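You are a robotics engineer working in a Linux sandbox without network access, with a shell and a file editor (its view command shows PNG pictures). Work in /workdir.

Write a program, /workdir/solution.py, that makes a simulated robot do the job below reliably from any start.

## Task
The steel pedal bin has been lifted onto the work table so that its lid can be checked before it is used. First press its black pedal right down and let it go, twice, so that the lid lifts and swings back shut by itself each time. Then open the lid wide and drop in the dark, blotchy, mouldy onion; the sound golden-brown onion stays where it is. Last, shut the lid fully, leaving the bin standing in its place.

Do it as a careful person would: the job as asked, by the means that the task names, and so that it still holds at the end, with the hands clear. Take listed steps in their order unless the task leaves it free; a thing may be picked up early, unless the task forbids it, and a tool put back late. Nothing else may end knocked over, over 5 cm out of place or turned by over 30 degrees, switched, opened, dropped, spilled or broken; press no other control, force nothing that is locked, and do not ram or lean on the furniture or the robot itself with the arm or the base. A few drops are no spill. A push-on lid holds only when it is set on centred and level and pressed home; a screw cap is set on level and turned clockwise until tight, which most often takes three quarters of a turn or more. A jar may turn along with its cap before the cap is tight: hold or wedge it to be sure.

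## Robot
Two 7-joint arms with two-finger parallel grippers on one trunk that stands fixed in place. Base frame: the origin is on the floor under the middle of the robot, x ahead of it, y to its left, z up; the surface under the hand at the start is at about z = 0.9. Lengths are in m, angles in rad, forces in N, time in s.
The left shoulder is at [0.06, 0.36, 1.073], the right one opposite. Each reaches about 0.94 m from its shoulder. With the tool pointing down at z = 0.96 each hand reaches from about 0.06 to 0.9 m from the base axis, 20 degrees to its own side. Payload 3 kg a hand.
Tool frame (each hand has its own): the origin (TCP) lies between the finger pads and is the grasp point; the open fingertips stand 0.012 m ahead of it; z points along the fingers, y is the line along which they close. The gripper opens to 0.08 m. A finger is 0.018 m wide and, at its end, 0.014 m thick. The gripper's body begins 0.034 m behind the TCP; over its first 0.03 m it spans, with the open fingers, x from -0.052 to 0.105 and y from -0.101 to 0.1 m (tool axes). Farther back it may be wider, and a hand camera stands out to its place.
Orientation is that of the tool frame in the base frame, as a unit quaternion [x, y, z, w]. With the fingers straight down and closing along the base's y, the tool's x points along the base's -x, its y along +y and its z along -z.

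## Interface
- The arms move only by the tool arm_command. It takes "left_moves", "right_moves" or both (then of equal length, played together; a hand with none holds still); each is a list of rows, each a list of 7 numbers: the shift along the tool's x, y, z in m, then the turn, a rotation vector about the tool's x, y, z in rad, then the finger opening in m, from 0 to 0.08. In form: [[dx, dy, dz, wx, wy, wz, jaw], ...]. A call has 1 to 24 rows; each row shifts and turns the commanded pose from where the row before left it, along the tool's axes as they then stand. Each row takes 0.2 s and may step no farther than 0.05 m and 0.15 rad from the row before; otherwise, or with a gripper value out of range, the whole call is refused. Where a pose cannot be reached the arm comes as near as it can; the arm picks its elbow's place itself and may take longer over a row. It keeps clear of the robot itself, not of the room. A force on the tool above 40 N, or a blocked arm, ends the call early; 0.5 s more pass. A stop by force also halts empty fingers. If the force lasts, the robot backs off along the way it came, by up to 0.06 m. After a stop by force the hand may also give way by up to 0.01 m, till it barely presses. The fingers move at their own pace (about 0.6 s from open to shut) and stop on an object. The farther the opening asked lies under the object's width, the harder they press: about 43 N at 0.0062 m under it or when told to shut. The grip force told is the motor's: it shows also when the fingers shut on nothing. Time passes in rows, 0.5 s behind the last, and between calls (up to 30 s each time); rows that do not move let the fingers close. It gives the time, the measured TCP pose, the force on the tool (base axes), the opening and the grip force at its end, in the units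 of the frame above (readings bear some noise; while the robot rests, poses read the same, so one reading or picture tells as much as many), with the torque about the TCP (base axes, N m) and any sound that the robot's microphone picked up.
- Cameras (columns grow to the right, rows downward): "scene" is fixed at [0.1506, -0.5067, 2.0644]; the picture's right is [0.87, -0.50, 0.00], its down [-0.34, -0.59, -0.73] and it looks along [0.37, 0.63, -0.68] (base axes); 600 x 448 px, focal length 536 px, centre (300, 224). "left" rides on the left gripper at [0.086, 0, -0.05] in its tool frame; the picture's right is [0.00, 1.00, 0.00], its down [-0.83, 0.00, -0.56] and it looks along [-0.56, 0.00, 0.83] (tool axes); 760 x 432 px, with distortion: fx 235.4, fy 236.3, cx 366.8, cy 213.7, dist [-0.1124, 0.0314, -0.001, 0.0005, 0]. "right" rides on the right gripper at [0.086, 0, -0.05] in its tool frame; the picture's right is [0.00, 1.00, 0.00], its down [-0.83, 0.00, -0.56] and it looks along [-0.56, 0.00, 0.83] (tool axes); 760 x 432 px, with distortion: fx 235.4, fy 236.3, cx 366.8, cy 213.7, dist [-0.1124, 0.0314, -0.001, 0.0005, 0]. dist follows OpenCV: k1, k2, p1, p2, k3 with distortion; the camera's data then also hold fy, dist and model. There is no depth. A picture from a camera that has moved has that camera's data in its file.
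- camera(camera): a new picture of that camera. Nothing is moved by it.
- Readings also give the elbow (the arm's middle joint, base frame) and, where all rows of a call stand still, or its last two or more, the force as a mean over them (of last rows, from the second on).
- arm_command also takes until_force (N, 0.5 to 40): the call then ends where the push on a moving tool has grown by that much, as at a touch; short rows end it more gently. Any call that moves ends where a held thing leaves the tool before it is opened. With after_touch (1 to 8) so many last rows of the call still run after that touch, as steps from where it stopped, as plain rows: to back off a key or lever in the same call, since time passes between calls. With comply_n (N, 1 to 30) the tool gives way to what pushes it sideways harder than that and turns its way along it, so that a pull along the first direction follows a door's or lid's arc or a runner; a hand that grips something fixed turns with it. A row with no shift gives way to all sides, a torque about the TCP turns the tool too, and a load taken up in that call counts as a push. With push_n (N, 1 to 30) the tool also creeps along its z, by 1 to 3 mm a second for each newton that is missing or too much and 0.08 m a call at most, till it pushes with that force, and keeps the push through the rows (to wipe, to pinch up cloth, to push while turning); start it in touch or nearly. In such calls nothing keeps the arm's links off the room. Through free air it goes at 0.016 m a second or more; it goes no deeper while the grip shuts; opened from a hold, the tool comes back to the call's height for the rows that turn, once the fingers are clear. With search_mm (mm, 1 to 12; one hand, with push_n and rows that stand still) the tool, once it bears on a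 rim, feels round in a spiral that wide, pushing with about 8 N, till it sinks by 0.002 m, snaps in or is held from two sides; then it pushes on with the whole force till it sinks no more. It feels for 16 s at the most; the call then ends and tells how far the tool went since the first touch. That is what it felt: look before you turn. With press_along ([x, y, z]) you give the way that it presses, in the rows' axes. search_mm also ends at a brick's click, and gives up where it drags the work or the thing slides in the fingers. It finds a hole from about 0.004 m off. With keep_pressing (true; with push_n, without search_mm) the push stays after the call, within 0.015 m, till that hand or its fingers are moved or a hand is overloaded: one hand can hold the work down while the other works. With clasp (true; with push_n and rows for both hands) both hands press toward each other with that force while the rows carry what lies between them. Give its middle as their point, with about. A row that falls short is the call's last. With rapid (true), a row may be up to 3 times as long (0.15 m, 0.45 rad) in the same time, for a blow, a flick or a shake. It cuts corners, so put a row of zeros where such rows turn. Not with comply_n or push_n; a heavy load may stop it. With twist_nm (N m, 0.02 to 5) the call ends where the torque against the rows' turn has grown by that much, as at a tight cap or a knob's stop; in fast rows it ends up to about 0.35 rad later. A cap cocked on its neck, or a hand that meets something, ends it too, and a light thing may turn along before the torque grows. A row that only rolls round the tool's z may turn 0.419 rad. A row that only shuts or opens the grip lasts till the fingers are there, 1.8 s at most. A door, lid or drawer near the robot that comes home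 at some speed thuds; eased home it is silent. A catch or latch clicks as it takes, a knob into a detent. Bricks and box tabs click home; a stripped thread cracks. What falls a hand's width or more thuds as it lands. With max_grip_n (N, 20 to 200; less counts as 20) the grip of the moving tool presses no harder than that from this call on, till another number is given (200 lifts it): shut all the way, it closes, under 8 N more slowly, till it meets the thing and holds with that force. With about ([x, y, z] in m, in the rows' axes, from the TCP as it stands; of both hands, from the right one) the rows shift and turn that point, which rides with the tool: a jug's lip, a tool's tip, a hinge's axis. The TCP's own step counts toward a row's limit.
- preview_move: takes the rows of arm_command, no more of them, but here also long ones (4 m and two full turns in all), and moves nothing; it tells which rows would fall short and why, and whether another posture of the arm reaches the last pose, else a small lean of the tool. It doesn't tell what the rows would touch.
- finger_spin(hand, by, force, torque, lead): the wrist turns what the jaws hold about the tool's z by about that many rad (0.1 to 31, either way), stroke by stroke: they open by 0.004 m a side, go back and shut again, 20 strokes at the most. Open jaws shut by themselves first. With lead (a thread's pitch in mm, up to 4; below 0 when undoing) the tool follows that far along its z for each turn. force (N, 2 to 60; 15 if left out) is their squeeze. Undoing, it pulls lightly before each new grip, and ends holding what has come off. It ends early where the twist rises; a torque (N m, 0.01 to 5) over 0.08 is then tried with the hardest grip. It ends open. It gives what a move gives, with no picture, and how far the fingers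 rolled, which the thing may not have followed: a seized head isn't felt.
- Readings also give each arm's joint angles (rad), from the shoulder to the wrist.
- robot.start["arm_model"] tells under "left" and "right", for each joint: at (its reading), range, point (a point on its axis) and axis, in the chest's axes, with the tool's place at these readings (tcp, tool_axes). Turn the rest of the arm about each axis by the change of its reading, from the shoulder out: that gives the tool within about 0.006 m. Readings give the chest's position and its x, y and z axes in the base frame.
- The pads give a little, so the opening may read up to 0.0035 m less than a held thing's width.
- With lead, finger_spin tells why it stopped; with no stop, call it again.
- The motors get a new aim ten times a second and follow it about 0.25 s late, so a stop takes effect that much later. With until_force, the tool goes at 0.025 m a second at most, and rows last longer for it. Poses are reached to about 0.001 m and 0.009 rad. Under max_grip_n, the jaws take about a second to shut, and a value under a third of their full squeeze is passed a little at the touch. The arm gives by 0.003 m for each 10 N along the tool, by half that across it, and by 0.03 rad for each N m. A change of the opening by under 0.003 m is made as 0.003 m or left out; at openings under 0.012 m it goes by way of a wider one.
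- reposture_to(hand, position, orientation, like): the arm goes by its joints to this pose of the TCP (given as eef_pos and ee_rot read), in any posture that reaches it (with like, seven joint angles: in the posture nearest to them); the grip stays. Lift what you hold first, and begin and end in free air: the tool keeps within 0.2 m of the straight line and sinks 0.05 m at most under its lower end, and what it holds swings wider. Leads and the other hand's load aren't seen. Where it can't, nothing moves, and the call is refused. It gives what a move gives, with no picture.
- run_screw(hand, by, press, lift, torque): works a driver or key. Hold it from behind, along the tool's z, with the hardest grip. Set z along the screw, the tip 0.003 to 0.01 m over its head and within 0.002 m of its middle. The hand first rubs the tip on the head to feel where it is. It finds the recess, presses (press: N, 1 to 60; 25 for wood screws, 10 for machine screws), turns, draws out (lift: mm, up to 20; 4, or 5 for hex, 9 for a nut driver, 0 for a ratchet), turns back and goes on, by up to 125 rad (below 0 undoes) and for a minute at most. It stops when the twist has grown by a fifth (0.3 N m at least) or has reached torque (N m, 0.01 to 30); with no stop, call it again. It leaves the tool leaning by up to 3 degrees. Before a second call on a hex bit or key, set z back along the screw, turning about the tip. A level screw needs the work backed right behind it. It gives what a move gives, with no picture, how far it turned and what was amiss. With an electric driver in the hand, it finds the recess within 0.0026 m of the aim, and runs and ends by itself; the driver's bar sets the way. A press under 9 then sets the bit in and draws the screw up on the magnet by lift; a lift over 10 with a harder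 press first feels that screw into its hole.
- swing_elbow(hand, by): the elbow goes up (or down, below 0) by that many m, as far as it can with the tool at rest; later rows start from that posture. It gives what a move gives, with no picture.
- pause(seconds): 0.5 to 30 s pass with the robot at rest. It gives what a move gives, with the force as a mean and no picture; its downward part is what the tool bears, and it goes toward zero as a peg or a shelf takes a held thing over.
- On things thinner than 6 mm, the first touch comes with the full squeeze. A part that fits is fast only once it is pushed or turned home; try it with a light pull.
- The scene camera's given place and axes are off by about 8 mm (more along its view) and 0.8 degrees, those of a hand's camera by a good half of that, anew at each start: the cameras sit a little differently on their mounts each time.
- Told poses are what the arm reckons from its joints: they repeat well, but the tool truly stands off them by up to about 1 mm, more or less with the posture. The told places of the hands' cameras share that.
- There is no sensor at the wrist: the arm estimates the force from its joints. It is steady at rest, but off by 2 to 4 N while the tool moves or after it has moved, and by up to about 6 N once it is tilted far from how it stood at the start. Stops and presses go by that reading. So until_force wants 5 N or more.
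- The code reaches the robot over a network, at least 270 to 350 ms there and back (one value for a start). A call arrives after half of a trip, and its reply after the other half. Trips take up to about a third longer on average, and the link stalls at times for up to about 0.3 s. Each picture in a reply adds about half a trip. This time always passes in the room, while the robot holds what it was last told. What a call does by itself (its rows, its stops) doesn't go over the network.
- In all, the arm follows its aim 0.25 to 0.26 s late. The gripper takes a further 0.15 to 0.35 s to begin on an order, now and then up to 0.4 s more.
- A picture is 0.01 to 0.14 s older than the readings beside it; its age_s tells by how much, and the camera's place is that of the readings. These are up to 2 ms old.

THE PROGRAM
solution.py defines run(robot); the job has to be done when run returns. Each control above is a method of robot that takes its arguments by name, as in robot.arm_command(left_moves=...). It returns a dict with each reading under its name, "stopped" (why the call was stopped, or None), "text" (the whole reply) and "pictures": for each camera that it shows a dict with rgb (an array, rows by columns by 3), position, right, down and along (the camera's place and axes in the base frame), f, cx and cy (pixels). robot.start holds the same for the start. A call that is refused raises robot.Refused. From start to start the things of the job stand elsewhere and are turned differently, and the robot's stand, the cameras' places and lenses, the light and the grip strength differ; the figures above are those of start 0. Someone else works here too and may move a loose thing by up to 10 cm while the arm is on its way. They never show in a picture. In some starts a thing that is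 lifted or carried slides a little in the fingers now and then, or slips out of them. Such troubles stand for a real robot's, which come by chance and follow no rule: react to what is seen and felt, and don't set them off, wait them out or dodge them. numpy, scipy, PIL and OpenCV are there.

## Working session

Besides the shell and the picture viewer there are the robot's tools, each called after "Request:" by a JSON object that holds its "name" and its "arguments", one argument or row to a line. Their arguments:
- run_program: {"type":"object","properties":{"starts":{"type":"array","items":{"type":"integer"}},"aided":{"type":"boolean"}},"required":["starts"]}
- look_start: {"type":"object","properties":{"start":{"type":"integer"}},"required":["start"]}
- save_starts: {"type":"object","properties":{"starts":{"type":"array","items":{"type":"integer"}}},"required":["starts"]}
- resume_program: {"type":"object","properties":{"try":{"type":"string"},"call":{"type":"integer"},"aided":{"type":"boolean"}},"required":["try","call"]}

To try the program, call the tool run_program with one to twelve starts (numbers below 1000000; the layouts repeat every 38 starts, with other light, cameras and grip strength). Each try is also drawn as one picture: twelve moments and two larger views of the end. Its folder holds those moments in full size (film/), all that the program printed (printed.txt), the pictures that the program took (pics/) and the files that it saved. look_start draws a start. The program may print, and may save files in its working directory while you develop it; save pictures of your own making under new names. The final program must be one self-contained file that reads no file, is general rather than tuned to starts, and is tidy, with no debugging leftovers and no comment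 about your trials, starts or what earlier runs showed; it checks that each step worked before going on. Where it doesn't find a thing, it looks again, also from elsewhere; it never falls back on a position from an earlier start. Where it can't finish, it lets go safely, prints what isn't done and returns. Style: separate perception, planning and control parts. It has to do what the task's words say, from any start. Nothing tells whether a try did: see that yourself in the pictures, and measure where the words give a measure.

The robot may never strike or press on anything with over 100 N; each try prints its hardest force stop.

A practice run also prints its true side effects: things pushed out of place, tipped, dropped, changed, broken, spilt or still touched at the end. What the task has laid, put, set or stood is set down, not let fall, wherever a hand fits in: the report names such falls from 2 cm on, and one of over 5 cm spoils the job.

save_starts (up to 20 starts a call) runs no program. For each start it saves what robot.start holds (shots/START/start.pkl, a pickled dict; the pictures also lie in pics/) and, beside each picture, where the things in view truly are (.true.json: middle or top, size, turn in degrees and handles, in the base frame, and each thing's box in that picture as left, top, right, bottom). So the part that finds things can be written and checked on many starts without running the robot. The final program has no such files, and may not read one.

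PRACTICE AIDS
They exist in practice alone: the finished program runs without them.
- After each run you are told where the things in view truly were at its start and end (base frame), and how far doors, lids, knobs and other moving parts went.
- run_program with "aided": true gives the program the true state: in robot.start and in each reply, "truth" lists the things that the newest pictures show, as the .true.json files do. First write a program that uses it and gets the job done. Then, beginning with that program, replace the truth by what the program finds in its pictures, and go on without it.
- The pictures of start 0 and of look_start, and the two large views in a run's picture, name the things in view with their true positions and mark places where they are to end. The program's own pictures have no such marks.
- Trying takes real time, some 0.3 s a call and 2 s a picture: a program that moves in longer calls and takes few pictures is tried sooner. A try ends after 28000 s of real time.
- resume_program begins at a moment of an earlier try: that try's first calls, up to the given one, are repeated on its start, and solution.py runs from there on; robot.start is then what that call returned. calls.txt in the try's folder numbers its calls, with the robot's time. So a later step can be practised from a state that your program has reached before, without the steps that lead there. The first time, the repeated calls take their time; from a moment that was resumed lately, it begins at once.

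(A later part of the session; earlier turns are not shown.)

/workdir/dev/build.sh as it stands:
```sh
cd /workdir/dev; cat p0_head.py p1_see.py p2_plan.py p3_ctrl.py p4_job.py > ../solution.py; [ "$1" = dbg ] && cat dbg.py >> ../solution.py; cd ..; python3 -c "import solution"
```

View /workdir/runs/021_start20/film.png

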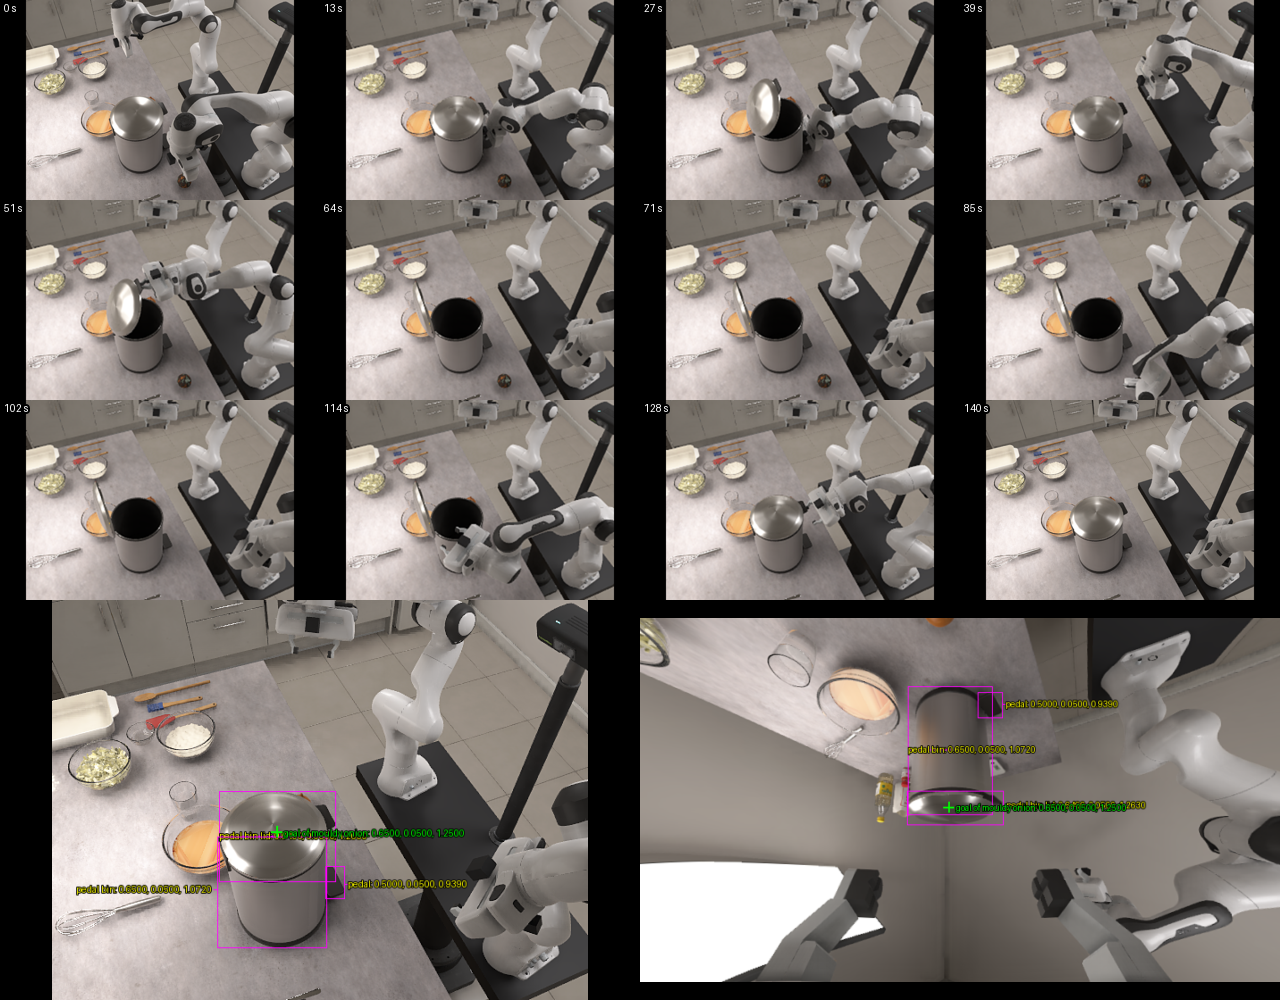

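View /workdir/runs/021_start25/film.png

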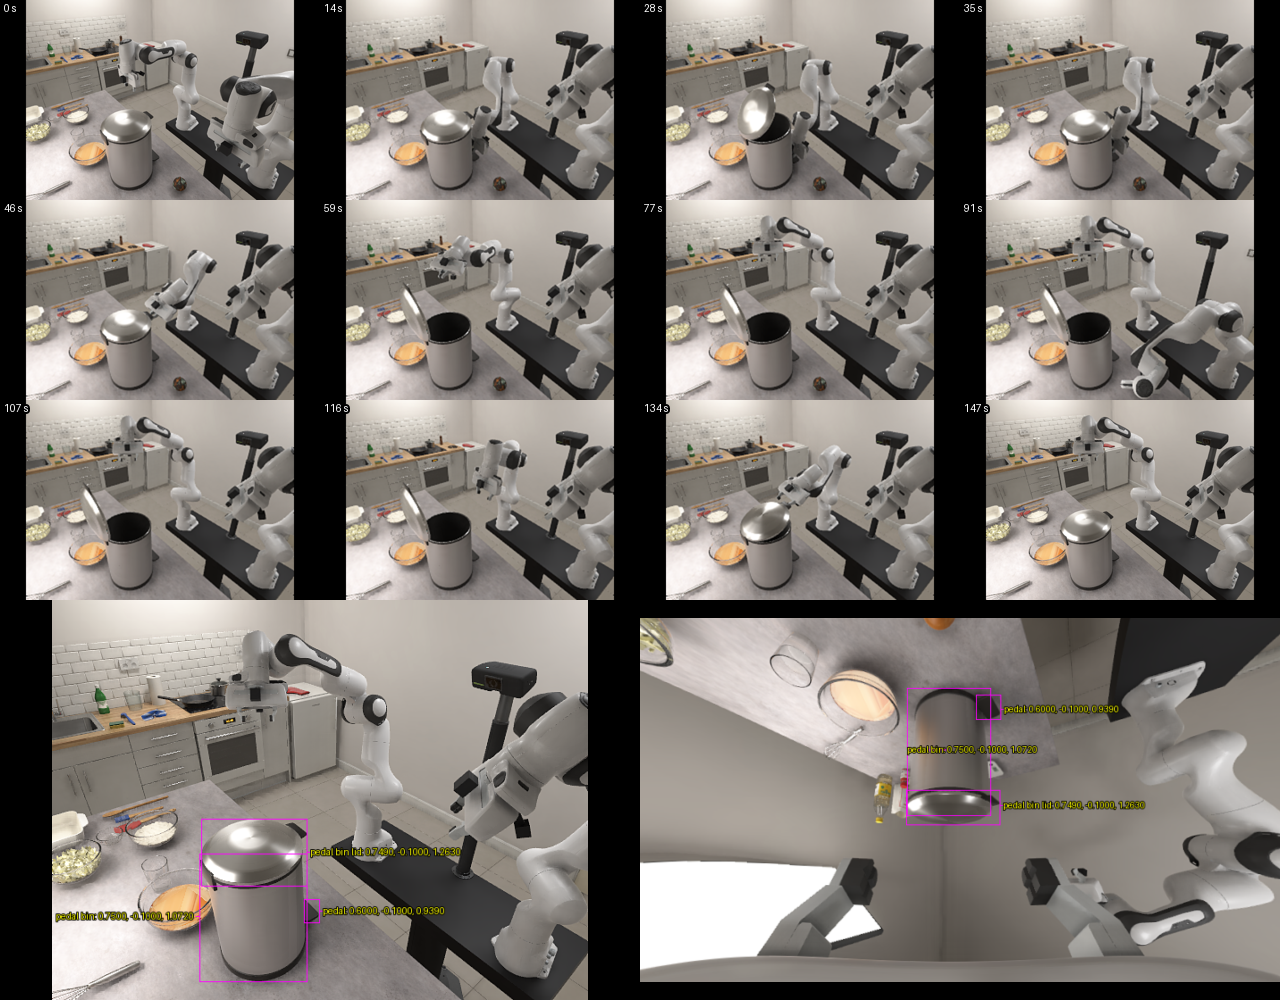

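```bash
cd /workdir && ls runs/021_start20 runs/021_start20/film runs/021_start20/pics && cat runs/021_start20/calls.txt | cut -c1-200
```

```text
runs/021_start20:
calls.txt
film
film.png
pics
printed.txt
solution.py

runs/021_start20/film:
00_0s.png
01_13s.png
02_27s.png
03_39s.png
04_51s.png
05_64s.png
06_71s.png
07_85s.png
08_102s.png
09_114s.png
10_128s.png
11_140s.png

runs/021_start20/pics:
000_left.json
000_left.png
000_right.json
000_right.png
000_scene.json
000_scene.png
002_left.json
002_left.png
003_right.json
003_right.png
006_left.json
006_left.png
007_right.json
007_right.png
009_right.json
009_right.png
014_right.json
014_right.png
016_right.json
016_right.png
020_right.json
020_right.png
023_right.json
023_right.png
027_left.json
027_left.png
028_right.json
028_right.png
030_right.json
030_right.png
040_right.json
040_right.png
043_left.json
043_left.png
044_right.json
044_right.png
047_right.json
047_right.png
050_left.json
050_left.png
052_left.json
052_left.png
054_left.json
054_left.png
059_right.json
059_right.png
067_left.json
067_left.png
068_right.json
068_right.png
071_left.json
071_left.png
072_right.json
072_right.png
075_right.json
075_right.png
087_left.json
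087_left.png
088_right.json
088_right.png
1 3.4 s arm_command
2 3.7 s camera
3 4.5 s camera
4 8.2 s arm_command
5 8.5 s camera
6 9.0 s camera
7 13.0 s arm_command
8 13.3 s camera
9 16.7 s arm_command
10 19.7 s arm_command
11 20.0 s camera
12 23.0 s arm_command
13 23.3 s camera
14 26.7 s arm_command
15 30.1 s arm_command
16 30.5 s camera
17 33.2 s arm_command
18 33.6 s camera
19 37.5 s arm_command
20 39.1 s arm_command
21 39.4 s camera
22 39.9 s camera
23 43.3 s arm_command
24 43.6 s camera
25 45.6 s arm_command
26 51.2 s arm_command
27 55.1 s arm_command
28 58.4 s arm_command
29 61.4 s arm_command
30 63.3 s reposture_to
31 63.7 s camera
32 66.0 s arm_command
33 66.3 s camera
34 66.8 s camera
35 70.6 s arm_command
36 70.9 s camera
37 76.1 s arm_command
38 76.4 s camera
39 78.3 s arm_command
40 78.6 s camera
41 80.2 s arm_command
42 80.5 s camera
43 84.5 s arm_command
44 86.5 s arm_command
45 87.7 s arm_command
46 88.0 s camera
47 94.6 s arm_command
48 96.7 s arm_command
49 97.9 s arm_command
50 101.6 s arm_command
51 103.6 s arm_command
52 103.9 s camera
53 104.4 s camera
54 108.3 s arm_command
55 108.7 s camera
56 109.2 s camera
57 114.3 s arm_command
58 114.6 s camera
59 117.4 s arm_command
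60 120.6 s arm_command
61 126.2 s arm_command
62 128.0 s arm_command
63 131.9 s arm_command
64 134.6 s arm_command
65 137.5 s arm_command
66 139.2 s reposture_to
67 139.5 s camera
68 140.0 s camera
```

Request:
{"name": "run_program", "arguments": {
  "starts": [26,27,28,29,30,31],
  "aided": false
}}

```text
start 26: the program ran to its end; ended at 137 s after 68 calls; force stops 0; side effects: none; picture: runs/022_start26/film.png
truly, at the start (base frame, m): pedal middle [0.45, -0.1, 0.939], turned to -0.0 degrees (shut 0.0, open 6.0); pedal bin lid middle [0.599, -0.1, 1.263], turned to -0.0 degrees (shut 0.0, open 94.0); mouldy onion middle [0.45, 0.15, 0.939], turned -90.0 degrees; pedal bin middle [0.6, -0.1, 1.072], turned -90.0 degrees; kitchen scale tare button middle [0.594, 0.275, 0.919], slid to -0.0 (shut 0.0, open 0.002); large glass mixing bowl middle [0.75, -0.35, 0.952], turned -90.0 degrees; onion middle [0.43, -0.4, 0.939], turned -90.0 degrees; kitchen scale middle [0.68, 0.33, 0.909], turned -90.0 degrees; drinking glass middle [0.764, -0.528, 0.954], turned -90.0 degrees
truly, at the end (base frame, m): pedal middle [0.45, -0.1, 0.939], turned to -0.0 degrees (shut 0.0, open 6.0); pedal bin lid middle [0.599, -0.1, 1.263], turned to -0.0 degrees (shut 0.0, open 94.0); pedal bin middle [0.6, -0.1, 1.072], turned -90.0 degrees
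truly, parts that move: pedal turns from 0 (shut) to 6 (open) degrees: -0 at the start, -0 to 6.4 on the way, -0 at the end; pedal bin lid turns from 0 (shut) to 94 (open) degrees: -0 at the start, -0 to 91.3 on the way, -0 at the end; kitchen scale tare button slides from 0 (shut) to 2 (open) mm: -0 at the start, -0 to -0 on the way, -0 at the end
Done: the pedal was pressed twice, the mouldy onion is in the bin, the lid is shut.

start 27: the program ran to its end; ended at 135 s after 68 calls; force stops 0; side effects: none; picture: runs/022_start27/film.png
truly, at the start (base frame, m): pedal middle [0.45, 0.05, 0.939], turned to -0.0 degrees (shut 0.0, open 6.0); pedal bin lid middle [0.599, 0.05, 1.263], turned to -0.0 degrees (shut 0.0, open 94.0); mouldy onion middle [0.45, 0.3, 0.939], turned -90.0 degrees; pedal bin middle [0.6, 0.05, 1.072], turned -90.0 degrees; kitchen scale tare button middle [0.594, 0.425, 0.919], slid to -0.0 (shut 0.0, open 0.002); drinking glass middle [0.764, -0.378, 0.954], turned -90.0 degrees; onion middle [0.43, -0.25, 0.939], turned -90.0 degrees; kitchen scale middle [0.68, 0.48, 0.909], turned -90.0 degrees; tablespoon middle [0.69, 0.31, 0.909], turned -2.0 degrees; large glass mixing bowl middle [0.75, -0.2, 0.952], turned -90.0 degrees
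truly, at the end (base frame, m): pedal middle [0.45, 0.05, 0.939], turned to -0.0 degrees (shut 0.0, open 6.0); pedal bin lid middle [0.599, 0.05, 1.263], turned to -0.0 degrees (shut 0.0, open 94.0); pedal bin middle [0.6, 0.05, 1.072], turned -90.0 degrees
truly, parts that move: pedal turns from 0 (shut) to 6 (open) degrees: -0 at the start, -0 to 6.4 on the way, -0 at the end; pedal bin lid turns from 0 (shut) to 94 (open) degrees: -0 at the start, -0 to 91.5 on the way, -0 at the end; kitchen scale tare button slides from 0 (shut) to 2 (open) mm: -0 at the start, -0 to -0 on the way, -0 at the end
Done: the pedal was pressed twice, the mouldy onion is in the bin, the lid is shut.

start 28: the program ran to its end; ended at 138 s after 68 calls; force stops 0; side effects: none; picture: runs/022_start28/film.png
truly, at the start (base frame, m): pedal middle [0.45, 0.0, 0.939], turned to -0.0 degrees (shut 0.0, open 6.0); pedal bin lid middle [0.599, 0.0, 1.263], turned to -0.0 degrees (shut 0.0, open 94.0); mouldy onion middle [0.45, 0.25, 0.939], turned -90.0 degrees; pedal bin middle [0.6, 0.0, 1.072], turned -90.0 degrees; kitchen scale tare button middle [0.594, 0.375, 0.919], slid to -0.0 (shut 0.0, open 0.002); onion middle [0.43, -0.3, 0.939], turned -90.0 degrees; large glass mixing bowl middle [0.75, -0.25, 0.952], turned -90.0 degrees; kitchen scale middle [0.68, 0.43, 0.909], turned -90.0 degrees; drinking glass middle [0.764, -0.428, 0.954], turned -90.0 degrees; tablespoon middle [0.69, 0.26, 0.909], turned -2.0 degrees
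truly, at the end (base frame, m): pedal middle [0.45, 0.0, 0.939], turned to -0.0 degrees (shut 0.0, open 6.0); pedal bin lid middle [0.599, 0.0, 1.263], turned to -0.0 degrees (shut 0.0, open 94.0); pedal bin middle [0.6, 0.0, 1.072], turned -90.0 degrees
truly, parts that move: pedal turns from 0 (shut) to 6 (open) degrees: -0 at the start, -0 to 6.4 on the way, -0 at the end; pedal bin lid turns from 0 (shut) to 94 (open) degrees: -0 at the start, -0 to 91.5 on the way, -0 at the end; kitchen scale tare button slides from 0 (shut) to 2 (open) mm: -0 at the start, -0 to -0 on the way, -0 at the end
Done: the pedal was pressed twice, the mouldy onion is in the bin, the lid is shut.

start 29: the program ran to its end; ended at 134 s after 68 calls; force stops 0; side effects: none; picture: runs/022_start29/film.png
truly, at the start (base frame, m): pedal middle [0.45, -0.1, 0.939], turned to -0.0 degrees (shut 0.0, open 6.0); pedal bin lid middle [0.599, -0.1, 1.263], turned to -0.0 degrees (shut 0.0, open 94.0); mouldy onion middle [0.45, 0.15, 0.939], turned -90.0 degrees; pedal bin middle [0.6, -0.1, 1.072], turned -90.0 degrees; kitchen scale tare button middle [0.594, 0.275, 0.919], slid to -0.0 (shut 0.0, open 0.002); large glass mixing bowl middle [0.75, -0.35, 0.952], turned -90.0 degrees; onion middle [0.43, -0.4, 0.939], turned -90.0 degrees; kitchen scale middle [0.68, 0.33, 0.909], turned -90.0 degrees; drinking glass middle [0.764, -0.528, 0.954], turned -90.0 degrees
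truly, at the end (base frame, m): pedal middle [0.45, -0.1, 0.939], turned to -0.0 degrees (shut 0.0, open 6.0); pedal bin lid middle [0.599, -0.1, 1.263], turned to -0.0 degrees (shut 0.0, open 94.0); pedal bin middle [0.6, -0.1, 1.072], turned -90.0 degrees
truly, parts that move: pedal turns from 0 (shut) to 6 (open) degrees: -0 at the start, -0 to 6.4 on the way, -0 at the end; pedal bin lid turns from 0 (shut) to 94 (open) degrees: -0 at the start, -0 to 91.4 on the way, -0 at the end; kitchen scale tare button slides from 0 (shut) to 2 (open) mm: -0 at the start, -0 to -0 on the way, -0 at the end
Done: the pedal was pressed twice, the mouldy onion is in the bin, the lid is shut.

start 30: the program ran to its end; ended at 137 s after 68 calls; force stops 0; side effects: none; picture: runs/022_start30/film.png
truly, at the start (base frame, m): pedal middle [0.5, -0.05, 0.939], turned to -0.0 degrees (shut 0.0, open 6.0); pedal bin lid middle [0.649, -0.05, 1.263], turned to -0.0 degrees (shut 0.0, open 94.0); mouldy onion middle [0.5, 0.2, 0.939], turned -90.0 degrees; pedal bin middle [0.65, -0.05, 1.072], turned -90.0 degrees; onion middle [0.48, -0.35, 0.939], turned -90.0 degrees; kitchen scale tare button middle [0.644, 0.325, 0.919], slid to -0.0 (shut 0.0, open 0.002); kitchen scale middle [0.73, 0.38, 0.909], turned -90.0 degrees; large glass mixing bowl middle [0.8, -0.3, 0.952], turned -90.0 degrees
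truly, at the end (base frame, m): pedal middle [0.5, -0.05, 0.939], turned to -0.0 degrees (shut 0.0, open 6.0); pedal bin lid middle [0.649, -0.05, 1.263], turned to -0.0 degrees (shut 0.0, open 94.0); pedal bin middle [0.65, -0.05, 1.072], turned -90.0 degrees
truly, parts that move: pedal turns from 0 (shut) to 6 (open) degrees: -0 at the start, -0 to 6.4 on the way, -0 at the end; pedal bin lid turns from 0 (shut) to 94 (open) degrees: -0 at the start, -0 to 90.9 on the way, -0 at the end; kitchen scale tare button slides from 0 (shut) to 2 (open) mm: -0 at the start, -0 to -0 on the way, -0 at the end
Done: the pedal was pressed twice, the mouldy onion is in the bin, the lid is shut.

start 31: the program ran to its end; ended at 142 s after 68 calls; force stops 0; side effects: none; picture: runs/022_start31/film.png
truly, at the start (base frame, m): pedal middle [0.4, -0.1, 0.939], turned to -0.0 degrees (shut 0.0, open 6.0); pedal bin lid middle [0.549, -0.1, 1.263], turned to -0.0 degrees (shut 0.0, open 94.0); mouldy onion middle [0.4, 0.15, 0.939], turned -90.0 degrees; pedal bin middle [0.55, -0.1, 1.072], turned -90.0 degrees; large glass mixing bowl middle [0.7, -0.35, 0.952], turned -90.0 degrees; kitchen scale tare button middle [0.544, 0.275, 0.919], slid to -0.0 (shut 0.0, open 0.002); kitchen scale middle [0.63, 0.33, 0.909], turned -90.0 degrees; onion middle [0.38, -0.4, 0.939], turned -90.0 degrees; drinking glass middle [0.714, -0.528, 0.954], turned -90.0 degrees
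truly, at the end (base frame, m): pedal middle [0.4, -0.1, 0.939], turned to -0.0 degrees (shut 0.0, open 6.0); pedal bin lid middle [0.549, -0.1, 1.263], turned to -0.0 degrees (shut 0.0, open 94.0); pedal bin middle [0.55, -0.1, 1.072], turned -90.0 degrees
truly, parts that move: pedal turns from 0 (shut) to 6 (open) degrees: -0 at the start, -0 to 6.3 on the way, -0 at the end; pedal bin lid turns from 0 (shut) to 94 (open) degrees: -0 at the start, -0 to 90.9 on the way, -0 at the end; kitchen scale tare button slides from 0 (shut) to 2 (open) mm: -0 at the start, -0 to -0 on the way, -0 at the end
Done: the pedal was pressed twice, the mouldy onion is in the bin, the lid is shut.
```

Request:
{"name": "run_program", "arguments": {
  "starts": [32,33,34,35,36,37],
  "aided": false
}}

```text
start 32: the program ran to its end; ended at 140 s after 68 calls; force stops 0; side effects: none; picture: runs/023_start32/film.png
truly, at the start (base frame, m): pedal middle [0.45, -0.1, 0.939], turned to -0.0 degrees (shut 0.0, open 6.0); pedal bin lid middle [0.599, -0.1, 1.263], turned to -0.0 degrees (shut 0.0, open 94.0); mouldy onion middle [0.45, 0.15, 0.939], turned -90.0 degrees; pedal bin middle [0.6, -0.1, 1.072], turned -90.0 degrees; kitchen scale tare button middle [0.594, 0.275, 0.919], slid to -0.0 (shut 0.0, open 0.002); large glass mixing bowl middle [0.75, -0.35, 0.952], turned -90.0 degrees; onion middle [0.43, -0.4, 0.939], turned -90.0 degrees; kitchen scale middle [0.68, 0.33, 0.909], turned -90.0 degrees; drinking glass middle [0.764, -0.528, 0.954], turned -90.0 degrees
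truly, at the end (base frame, m): pedal middle [0.45, -0.1, 0.939], turned to -0.0 degrees (shut 0.0, open 6.0); pedal bin lid middle [0.599, -0.1, 1.263], turned to -0.0 degrees (shut 0.0, open 94.0); pedal bin middle [0.6, -0.1, 1.072], turned -90.0 degrees
truly, parts that move: pedal turns from 0 (shut) to 6 (open) degrees: -0 at the start, -0 to 6.4 on the way, -0 at the end; pedal bin lid turns from 0 (shut) to 94 (open) degrees: -0 at the start, -0 to 91.3 on the way, -0 at the end; kitchen scale tare button slides from 0 (shut) to 2 (open) mm: -0 at the start, -0 to -0 on the way, -0 at the end
Done: the pedal was pressed twice, the mouldy onion is in the bin, the lid is shut.

start 33: the program ran to its end; ended at 132 s after 68 calls; force stops 0; side effects: none; picture: runs/023_start33/film.png
truly, at the start (base frame, m): pedal middle [0.4, 0.0, 0.939], turned to -0.0 degrees (shut 0.0, open 6.0); pedal bin lid middle [0.549, 0.0, 1.263], turned to -0.0 degrees (shut 0.0, open 94.0); mouldy onion middle [0.4, 0.25, 0.939], turned -90.0 degrees; pedal bin middle [0.55, 0.0, 1.072], turned -90.0 degrees; kitchen scale tare button middle [0.544, 0.375, 0.919], slid to -0.0 (shut 0.0, open 0.002); drinking glass middle [0.714, -0.428, 0.954], turned -90.0 degrees; large glass mixing bowl middle [0.7, -0.25, 0.952], turned -90.0 degrees; kitchen scale middle [0.63, 0.43, 0.909], turned -90.0 degrees; tablespoon middle [0.64, 0.26, 0.909], turned -2.0 degrees; onion middle [0.38, -0.3, 0.939], turned -90.0 degrees
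truly, at the end (base frame, m): pedal middle [0.4, 0.0, 0.939], turned to -0.0 degrees (shut 0.0, open 6.0); pedal bin lid middle [0.549, 0.0, 1.263], turned to -0.0 degrees (shut 0.0, open 94.0); pedal bin middle [0.55, 0.0, 1.072], turned -90.0 degrees
truly, parts that move: pedal turns from 0 (shut) to 6 (open) degrees: -0 at the start, -0 to 6.4 on the way, -0 at the end; pedal bin lid turns from 0 (shut) to 94 (open) degrees: -0 at the start, -0 to 91.3 on the way, -0 at the end; kitchen scale tare button slides from 0 (shut) to 2 (open) mm: -0 at the start, -0 to -0 on the way, -0 at the end
Done: the pedal was pressed twice, the mouldy onion is in the bin, the lid is shut.

start 34: the program ran to its end; ended at 140 s after 68 calls; force stops 0; side effects: none; picture: runs/023_start34/film.png
truly, at the start (base frame, m): pedal middle [0.45, -0.15, 0.939], turned to -0.0 degrees (shut 0.0, open 6.0); pedal bin lid middle [0.599, -0.15, 1.263], turned to -0.0 degrees (shut 0.0, open 94.0); mouldy onion middle [0.45, 0.1, 0.939], turned -90.0 degrees; pedal bin middle [0.6, -0.15, 1.072], turned -90.0 degrees; large glass mixing bowl middle [0.75, -0.4, 0.952], turned -90.0 degrees; kitchen scale tare button middle [0.594, 0.225, 0.919], slid to -0.0 (shut 0.0, open 0.002); onion middle [0.43, -0.45, 0.939], turned -90.0 degrees; kitchen scale middle [0.68, 0.28, 0.909], turned -90.0 degrees
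truly, at the end (base frame, m): pedal middle [0.45, -0.15, 0.939], turned to -0.0 degrees (shut 0.0, open 6.0); pedal bin lid middle [0.599, -0.15, 1.263], turned to -0.0 degrees (shut 0.0, open 94.0); pedal bin middle [0.6, -0.15, 1.072], turned -90.0 degrees
truly, parts that move: pedal turns from 0 (shut) to 6 (open) degrees: -0 at the start, -0 to 6.4 on the way, -0 at the end; pedal bin lid turns from 0 (shut) to 94 (open) degrees: -0 at the start, -0 to 91.4 on the way, -0 at the end; kitchen scale tare button slides from 0 (shut) to 2 (open) mm: -0 at the start, -0 to -0 on the way, -0 at the end
Done: the pedal was pressed twice, the mouldy onion is in the bin, the lid is shut.

start 35: the program ran to its end; ended at 134 s after 68 calls; force stops 0; side effects: none; picture: runs/023_start35/film.png
truly, at the start (base frame, m): pedal middle [0.45, -0.1, 0.939], turned to -0.0 degrees (shut 0.0, open 6.0); pedal bin lid middle [0.599, -0.1, 1.263], turned to -0.0 degrees (shut 0.0, open 94.0); mouldy onion middle [0.45, 0.15, 0.939], turned -90.0 degrees; pedal bin middle [0.6, -0.1, 1.072], turned -90.0 degrees; kitchen scale tare button middle [0.594, 0.275, 0.919], slid to -0.0 (shut 0.0, open 0.002); large glass mixing bowl middle [0.75, -0.35, 0.952], turned -90.0 degrees; onion middle [0.43, -0.4, 0.939], turned -90.0 degrees; kitchen scale middle [0.68, 0.33, 0.909], turned -90.0 degrees; drinking glass middle [0.764, -0.528, 0.954], turned -90.0 degrees
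truly, at the end (base frame, m): pedal middle [0.45, -0.1, 0.939], turned to -0.0 degrees (shut 0.0, open 6.0); pedal bin lid middle [0.599, -0.1, 1.263], turned to -0.0 degrees (shut 0.0, open 94.0); pedal bin middle [0.6, -0.1, 1.072], turned -90.0 degrees
truly, parts that move: pedal turns from 0 (shut) to 6 (open) degrees: -0 at the start, -0 to 6.4 on the way, -0 at the end; pedal bin lid turns from 0 (shut) to 94 (open) degrees: -0 at the start, -0 to 90.8 on the way, -0 at the end; kitchen scale tare button slides from 0 (shut) to 2 (open) mm: -0 at the start, -0 to -0 on the way, -0 at the end
Done: the pedal was pressed twice, the mouldy onion is in the bin, the lid is shut.

start 36: the program ran to its end; ended at 135 s after 68 calls; force stops 0; side effects: none; picture: runs/023_start36/film.png
truly, at the start (base frame, m): pedal middle [0.5, -0.05, 0.939], turned to -0.0 degrees (shut 0.0, open 6.0); pedal bin lid middle [0.649, -0.05, 1.263], turned to -0.0 degrees (shut 0.0, open 94.0); mouldy onion middle [0.5, 0.2, 0.939], turned -90.0 degrees; pedal bin middle [0.65, -0.05, 1.072], turned -90.0 degrees; onion middle [0.48, -0.35, 0.939], turned -90.0 degrees; kitchen scale tare button middle [0.644, 0.325, 0.919], slid to -0.0 (shut 0.0, open 0.002); kitchen scale middle [0.73, 0.38, 0.909], turned -90.0 degrees; large glass mixing bowl middle [0.8, -0.3, 0.952], turned -90.0 degrees
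truly, at the end (base frame, m): pedal middle [0.5, -0.05, 0.939], turned to -0.0 degrees (shut 0.0, open 6.0); pedal bin lid middle [0.649, -0.05, 1.263], turned to -0.0 degrees (shut 0.0, open 94.0); pedal bin middle [0.65, -0.05, 1.072], turned -90.0 degrees
truly, parts that move: pedal turns from 0 (shut) to 6 (open) degrees: -0 at the start, -0 to 6.4 on the way, -0 at the end; pedal bin lid turns from 0 (shut) to 94 (open) degrees: -0 at the start, -0 to 94 on the way, -0 at the end; kitchen scale tare button slides from 0 (shut) to 2 (open) mm: -0 at the start, -0 to -0 on the way, -0 at the end
Done: the pedal was pressed twice, the mouldy onion is in the bin, the lid is shut.

start 37: the program ran to its end; ended at 135 s after 68 calls; force stops 1, the hardest at 40 N; side effects: none; picture: runs/023_start37/film.png
truly, at the start (base frame, m): pedal middle [0.45, -0.1, 0.939], turned to -0.0 degrees (shut 0.0, open 6.0); pedal bin lid middle [0.599, -0.1, 1.263], turned to -0.0 degrees (shut 0.0, open 94.0); mouldy onion middle [0.45, 0.15, 0.939], turned -90.0 degrees; pedal bin middle [0.6, -0.1, 1.072], turned -90.0 degrees; kitchen scale tare button middle [0.594, 0.275, 0.919], slid to -0.0 (shut 0.0, open 0.002); large glass mixing bowl middle [0.75, -0.35, 0.952], turned -90.0 degrees; onion middle [0.43, -0.4, 0.939], turned -90.0 degrees; kitchen scale middle [0.68, 0.33, 0.909], turned -90.0 degrees; drinking glass middle [0.764, -0.528, 0.954], turned -90.0 degrees
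truly, at the end (base frame, m): pedal middle [0.45, -0.1, 0.939], turned to -0.0 degrees (shut 0.0, open 6.0); pedal bin lid middle [0.599, -0.1, 1.263], turned to -0.0 degrees (shut 0.0, open 94.0); pedal bin middle [0.6, -0.1, 1.072], turned -90.0 degrees
truly, parts that move: pedal turns from 0 (shut) to 6 (open) degrees: -0 at the start, -0 to 6.4 on the way, -0 at the end; pedal bin lid turns from 0 (shut) to 94 (open) degrees: -0 at the start, -0 to 91.3 on the way, -0 at the end; kitchen scale tare button slides from 0 (shut) to 2 (open) mm: -0 at the start, -0 to -0 on the way, -0 at the end
Done: the pedal was pressed twice, the mouldy onion is in the bin, the lid is shut.
```

```bash
cd /workdir && paste <(cut -c1-60 runs/023_start37/calls.txt) <(cut -c1-60 runs/023_start35/calls.txt) <(cut -c1-60 runs/023_start32/calls.txt) | column -t -s$'\t'; cat runs/023_start37/printed.txt; cat dev/dbg.py
```

```text
Done: the pedal was pressed twice, the mouldy onion is in the bin, the lid is shut.


import pickle as _pk
np.set_printoptions(precision=4, suppress=True, linewidth=200)
_LOG=[]; _LINES=[]
def _p(*a): _LINES.append(' '.join(map(str,a)))
def _wrap(name,fmt=lambda r:r):
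    f=globals()[name]
    def g(*a,**k):
        r=f(*a,**k); _p('   ',name,fmt(r)); return r
    globals()[name]=g
for _n in ['lid_is_shut','raised_lid_angle','find_onion','bin_stands_at']: _wrap(_n)
_wrap('find_bin',lambda r:r and np.round(astuple(r[0]),4))
_play=Arms.play
def _play2(self,paths,step=0.04,**o):
    import sys
    fr=sys._getframe(1)
    while fr.f_code.co_name in('move','place','set_jaw'): fr=fr.f_back
    r=_play(self,paths,step,**o); R=self.reading
    for h,p in paths.items():
        _p(f"{R['time']:.0f}",fr.f_code.co_name,h[0],'err',(1000*(self.pose(h).position-p[-1].position)).round(1),'F',R[h+'_contact_force'],'gap',self.gap(h),np.round(R[h+'_joint angles'],1),R.get('heard') or '',r or '')
    return r
Arms.play=_play2
_view=Cameras.view
def _view2(self,hand):
    import sys
    v=_view(self,hand); fr=sys._getframe(1)
    while fr.f_code.co_name in('views','<listcomp>','look_from','sees','<genexpr>'): fr=fr.f_back
    _LOG.append(dict(tag=fr.f_code.co_name,hand=hand,tool=tuple(v.tool),gap=v.gap,mount=v.mount,pic=_last['pic'],time=self.arms.reading['time']))
    return v
Cameras.view=_view2
_last={}
def run(robot):
    cam=robot.camera
    class R:
        def __getattr__(s,n): return getattr(robot,n)
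        def camera(s,camera):
            o=cam(camera=camera); _last['pic']=o['pictures'][camera]; return o
    try: Job(R()).run()
    finally:
        open('dbg.txt','w').write('\n'.join(_LINES)+'\n'); _pk.dump(_LOG,open('views.pkl','wb'))bash: column: command not found
```

View /workdir/runs/023_start37/film.png

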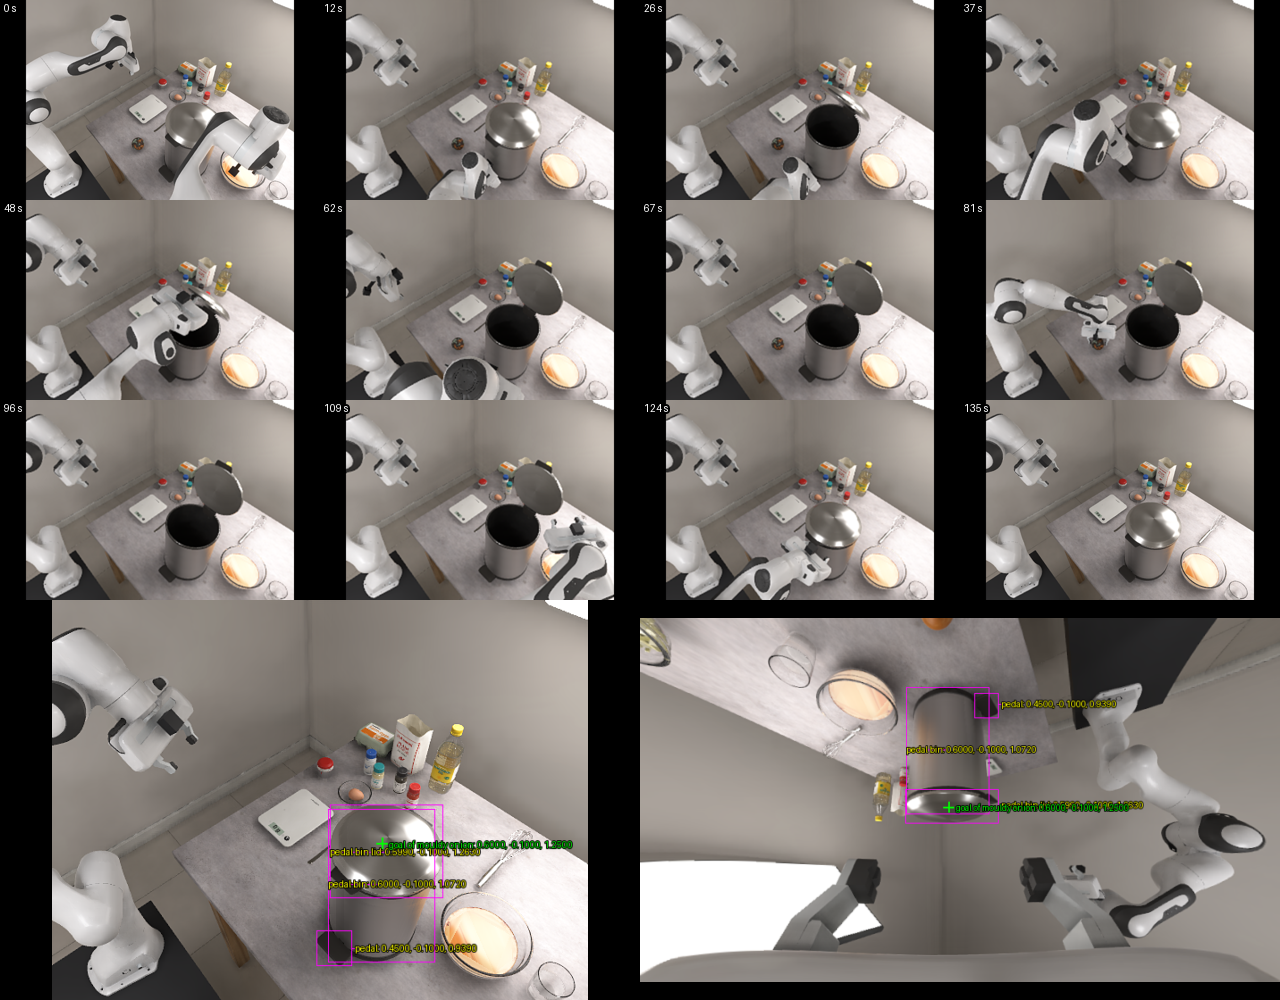

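```bash
cd /workdir && cp solution.py dev/solution_final18.py && paste <(cut -c1-60 runs/023_start37/calls.txt) <(cut -c1-60 runs/023_start35/calls.txt) | head -24; sh dev/build.sh dbg
```

```text
1 2.5 s arm_command	1 2.5 s arm_command
2 2.8 s camera	2 2.8 s camera
3 3.7 s camera	3 3.7 s camera
4 7.0 s arm_command	4 7.0 s arm_command
5 7.3 s camera	5 7.3 s camera
6 7.8 s camera	6 7.8 s camera
7 12.0 s arm_command	7 11.7 s arm_command
8 12.3 s camera	8 12.0 s camera
9 15.7 s arm_command	9 15.4 s arm_command
10 18.9 s arm_command	10 18.9 s arm_command
11 19.2 s camera	11 19.2 s camera
12 22.0 s arm_command	12 21.9 s arm_command
13 22.3 s camera	13 22.2 s camera
14 25.6 s arm_command	14 25.6 s arm_command
15 28.3 s arm_command	15 28.5 s arm_command
16 28.6 s camera	16 28.8 s camera
17 31.4 s arm_command	17 31.6 s arm_command
18 31.6 s camera	18 31.9 s camera
19 34.8 s arm_command	19 35.0 s arm_command
20 36.4 s arm_command	20 36.5 s arm_command
21 36.6 s camera	21 36.8 s camera
22 37.1 s camera	22 37.3 s camera
23 40.3 s arm_command	23 40.5 s arm_command
24 40.6 s camera	24 40.8 s camera
```

Request:
{"name": "run_program", "arguments": {
  "starts": [37],
  "aided": true
}}

```text
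start 37: the program ran to its end; ended at 140 s after 68 calls; force stops 0; side effects: none; picture: runs/024_start37/film.png
truly, at the start (base frame, m): pedal middle [0.45, -0.1, 0.939], turned to -0.0 degrees (shut 0.0, open 6.0); pedal bin lid middle [0.599, -0.1, 1.263], turned to -0.0 degrees (shut 0.0, open 94.0); mouldy onion middle [0.45, 0.15, 0.939], turned -90.0 degrees; pedal bin middle [0.6, -0.1, 1.072], turned -90.0 degrees; kitchen scale tare button middle [0.594, 0.275, 0.919], slid to -0.0 (shut 0.0, open 0.002); large glass mixing bowl middle [0.75, -0.35, 0.952], turned -90.0 degrees; onion middle [0.43, -0.4, 0.939], turned -90.0 degrees; kitchen scale middle [0.68, 0.33, 0.909], turned -90.0 degrees; drinking glass middle [0.764, -0.528, 0.954], turned -90.0 degrees
truly, at the end (base frame, m): pedal middle [0.45, -0.1, 0.939], turned to -0.0 degrees (shut 0.0, open 6.0); pedal bin lid middle [0.599, -0.1, 1.263], turned to -0.0 degrees (shut 0.0, open 94.0); pedal bin middle [0.6, -0.1, 1.072], turned -90.0 degrees
truly, parts that move: pedal turns from 0 (shut) to 6 (open) degrees: -0 at the start, -0 to 6.4 on the way, -0 at the end; pedal bin lid turns from 0 (shut) to 94 (open) degrees: -0 at the start, -0 to 90.7 on the way, -0 at the end; kitchen scale tare button slides from 0 (shut) to 2 (open) mm: -0 at the start, -0 to -0 on the way, -0 at the end
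Done: the pedal was pressed twice, the mouldy onion is in the bin, the lid is shut.
```

```bash
cd /workdir && sed -n 1,30p runs/024_start37/dbg.txt | cut -c1-260; python3 - <<'EOF'
def load(p):
    return [(float(l.split()[1]),l.split()[3]) for l in open(p)]
import numpy as np
a=load('runs/023_start37/calls.txt'); b=load('runs/024_start37/calls.txt')
da=np.diff([0]+[t for t,_ in a]); db=np.diff([0]+[t for t,_ in b])
for i,(x,y) in enumerate(zip(da,db)):
    if abs(x-y)>0.25: print(i+1,a[i][1],round(x,1),round(y,1))
EOF
for f in runs/023_start37/pics/*.json; do echo -n "$(basename $f) "; done; cat runs/023_start37/pics/014_left.json
```

```text
3 look_from l err [ 1.4  0.  -0.3] F [-2.0, -0.4, 1.4] gap 0.08 [ 0.2 -0.9  0.1  2.   0.1  1.7 -0.1]  
3 look_from r err [0.4 0.  0.3] F [0.7, 0.2, 0.1] gap 0.08 [ 0.2 -0.9  0.1  2.   0.1  1.7 -0.1]  
    find_bin [ 0.5966 -0.1042  0.8998 -0.5017]
9 look_from l err [-2.   0.5  0.9] F [-1.4, 0.0, -0.1] gap 0.08 [ 0.5 -0.9 -0.2  2.   0.2  1.5 -0.7]  
9 look_from r err [-0.6 -0.4 -0.3] F [0.8, 1.1, 0.7] gap 0.08 [ 0.  -0.7  0.5  2.   0.2  1.5  0.5]  
    find_bin [ 0.5972 -0.1025  0.9    -0.4572]
14 work_pedal r err [-1.9 -0.1 -0.7] F [-0.5, 0.0, 1.0] gap 0.0 [-0.2 -0.3  0.9  2.7  0.1  0.4  0.6]  
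    bin_stands_at True
17 press_pedal r err [0.2 0.3 2.3] F [-4.4, -0.4, 9.2] gap 0.0 [-0.4 -0.2  1.1  2.7 -0.1  0.3  0.8] click 
20 press_pedal r err [ 0.6  0.2 12.2] F [0.0, -0.9, 4.2] gap 0.0 [-0.5 -0.2  1.1  2.7 -0.2  0.3  0.8]  stopped in row 12 (right hand): the force on the tool changed by as much as was asked; the commanded pose now lies on the row's line, as far along as the too
24 work_pedal r err [ 0.8 -0.4 -0.9] F [1.4, 0.0, -0.4] gap 0.0 [-0.2 -0.3  0.9  2.7  0.1  0.4  0.6] thud 
    lid_is_shut True
27 press_pedal r err [ 0.1 -0.3  3.2] F [0.0, 1.1, 8.2] gap 0.0 [-0.4 -0.2  1.1  2.7 -0.1  0.3  0.8] click 
30 press_pedal r err [ 0.6  0.  12.7] F [-0.2, 0.4, 1.8] gap 0.0 [-0.5 -0.2  1.1  2.7 -0.2  0.3  0.8]  stopped in row 12 (right hand): the force on the tool changed by as much as was asked; the commanded pose now lies on the row's line, as far along as the too
34 work_pedal r err [-1.3  0.2 -0.5] F [-0.9, 1.4, -0.4] gap 0.0 [-0.2 -0.3  0.9  2.7  0.1  0.4  0.6] thud 
    lid_is_shut True
37 work_pedal r err [-1.4 -0.8 -1. ] F [-0.2, 0.6, -0.4] gap 0.0 [ 0.1 -0.7  0.5  2.   0.2  1.5  0.5]  
39 look_from l err [ 0.2  0.2 -0.2] F [-0.9, 1.1, 0.0] gap 0.08 [ 0.5 -0.9 -0.2  2.   0.2  1.5 -0.7]  
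39 look_from r err [-0.   0.2  0.3] F [0.0, 1.3, -0.3] gap 0.0796 [ 0.1 -0.7  0.5  2.   0.2  1.5  0.5]  
    find_bin [ 0.5974 -0.1025  0.9    -0.3713]
43 open_lid r err [ 0.4  0.2 -0. ] F [-0.3, 0.0, -1.2] gap 0.0 [-0.  -1.   0.7  2.7  0.   0.4  0.7]  
    bin_stands_at True
45 open_lid r err [-0.3 -0.3  0.8] F [-1.5, -0.8, -0.6] gap 0.0 [-0.2 -0.9  0.8  2.7  0.   0.3  0.7]  
54 open_lid r err [-1.4 -1.   1.6] F [-0.7, 0.5, -1.8] gap 0.0 [-1.4 -0.6  1.4  1.8 -0.2 -0.2  0.7]  
58 open_lid r err [ 0.7  1.2 -0.7] F [-0.6, -0.2, 0.5] gap 0.0 [ 0.4 -0.7 -0.2  2.2  0.2  0.6 -0.3]  
60 park r err [-0.9 -0.3  0.8] F [1.6, -1.5, 0.9] gap 0.0798 [ 0.6 -0.9 -0.6  1.8  0.   1.8 -0.9]  
    raised_lid_angle 93.0
65 look_from l err [ 0.   0.1 -0.3] F [0.6, -0.5, 1.7] gap 0.08 [ 0.2 -1.   0.1  2.   0.1  1.7 -0.1]  
65 look_from r err [-0.8 -0.2 -0.4] F [1.3, 0.9, -0.1] gap 0.0798 [-0.1 -1.   0.2  2.   0.3  1.8 -0.3]  
    find_bin [ 0.5981 -0.1038  0.9    -0.582 ]
1 arm_command 2.5 3.3
4 arm_command 3.3 4.1
15 arm_command 2.7 3.3
28 arm_command 2.6 3.3
30 reposture_to 1.5 1.8
47 arm_command 5.8 6.5
48 arm_command 1.0 1.8
59 arm_command 2.6 3.3
61 arm_command 5.6 6.4
62 arm_command 2.6 1.8
000_left.json 000_right.json 000_scene.json 002_left.json 003_right.json 006_left.json 007_right.json 009_left.json 014_left.json 016_left.json 020_left.json 023_left.json 026_left.json 028_right.json 030_left.json 040_left.json 043_left.json 044_right.json 047_right.json 049_left.json 052_left.json 054_left.json 059_right.json 067_left.json 068_right.json 071_left.json 072_right.json 075_left.json 087_left.json 088_right.json {"position": [0.2929, 0.3613, 1.431], "right": [0.8355, 0.5495, -0.0036], "down": [0.1981, -0.2951, 0.9347], "along": [0.5125, -0.7816, -0.3554], "f": 235.4, "cx": 366.8, "cy":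 213.7, "fy": 236.3, "dist": [-0.1124, 0.0314, -0.001, 0.0005, 0], "model": "radial", "age_s": 0.051}
```

```bash
cd /workdir && cat > solution.py <<'EOF'
def run(robot):
    print(robot.start["stopped"])
    print(robot.start["right_contact_force"], robot.start["right_eef_pos"])
    print(robot.start["text"][:700])
EOF
```

```text
(no output)
```

Request:
{"name": "resume_program", "arguments": {
  "try": "runs/023_start37",
  "call": 10,
  "aided": true
}}

```text
start 37: the program ran to its end; ended at 19 s after 0 calls; force stops 0; side effects: bin pedal is still touched; picture: runs/025_start37/film.png
truly, at the start (base frame, m): pedal middle [0.45, -0.1, 0.939], turned to -0.0 degrees (shut 0.0, open 6.0); pedal bin lid middle [0.599, -0.1, 1.263], turned to -0.0 degrees (shut 0.0, open 94.0); mouldy onion middle [0.45, 0.15, 0.939], turned -90.0 degrees; pedal bin middle [0.6, -0.1, 1.072], turned -90.0 degrees; kitchen scale tare button middle [0.594, 0.275, 0.919], slid to -0.0 (shut 0.0, open 0.002); large glass mixing bowl middle [0.75, -0.35, 0.952], turned -90.0 degrees; onion middle [0.43, -0.4, 0.939], turned -90.0 degrees; kitchen scale middle [0.68, 0.33, 0.909], turned -90.0 degrees; drinking glass middle [0.764, -0.528, 0.954], turned -90.0 degrees
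truly, at the end (base frame, m): pedal middle [0.451, -0.1, 0.912], turned to 6.4 degrees (shut 0.0, open 6.0); pedal bin lid middle [0.688, -0.1, 1.37], turned to 66.8 degrees (shut 0.0, open 94.0); mouldy onion middle [0.45, 0.15, 0.939], turned -90.0 degrees; pedal bin middle [0.6, -0.1, 1.072], turned -90.0 degrees; tablespoon middle [0.69, 0.16, 0.909], turned -2.0 degrees; large glass mixing bowl middle [0.75, -0.35, 0.952], turned -90.0 degrees; kitchen scale tare button middle [0.594, 0.275, 0.919], slid to -0.0 (shut 0.0, open 0.002)
truly, parts that move: pedal turns from 0 (shut) to 6 (open) degrees: -0 at the start, -0 to 6.4 on the way, 6.4 at the end; pedal bin lid turns from 0 (shut) to 94 (open) degrees: -0 at the start, -0 to 66.8 on the way, 66.8 at the end; kitchen scale tare button slides from 0 (shut) to 2 (open) mm: -0 at the start, -0 to -0 on the way, -0 at the end
stopped in row 12 (right hand): the force on the tool changed by as much as was asked; the commanded pose now lies on the row's line, as far along as the tool got
[1.7, 1.2, 2.4] [0.4423, -0.1008, 0.93]
time: 18.9
left_eef_pos: [0.3475, 0.2761, 1.4397]
left_ee_rot: [0.452, 0.84, -0.143, 0.263]
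left_contact_force: [-2.0, 0.4, -1.4]
left_ft_torque: [-0.15, -0.54, 0.28]
left_finger_gap: 0.08
left_grasp_force: 0.1
left_joint angles: [0.452, -0.873, -0.202, 2.004, 0.227, 1.525, -0.658]
left_elbow: [-0.104, 0.4581, 1.3379]
right_eef_pos: [0.4423, -0.1008, 0.93]
right_ee_rot: [0.002, 0.984, 0.002, 0.177]
right_contact_force: [1.7, 1.2, 2.4]
right_ft_torque: [-0.12, -0.02, -0.09]
right_finger_gap: 0.0
right_grasp_force: 16.1
right_joint angles: [-0.48, -0.188, 1.121, 2.7, -0.178, 0.241, 0.829]
right_elbow: [0.073, -0.2829, 1.39]
right joints allow a turn about the tool's z of: [2.094, -4.712]
chest
```

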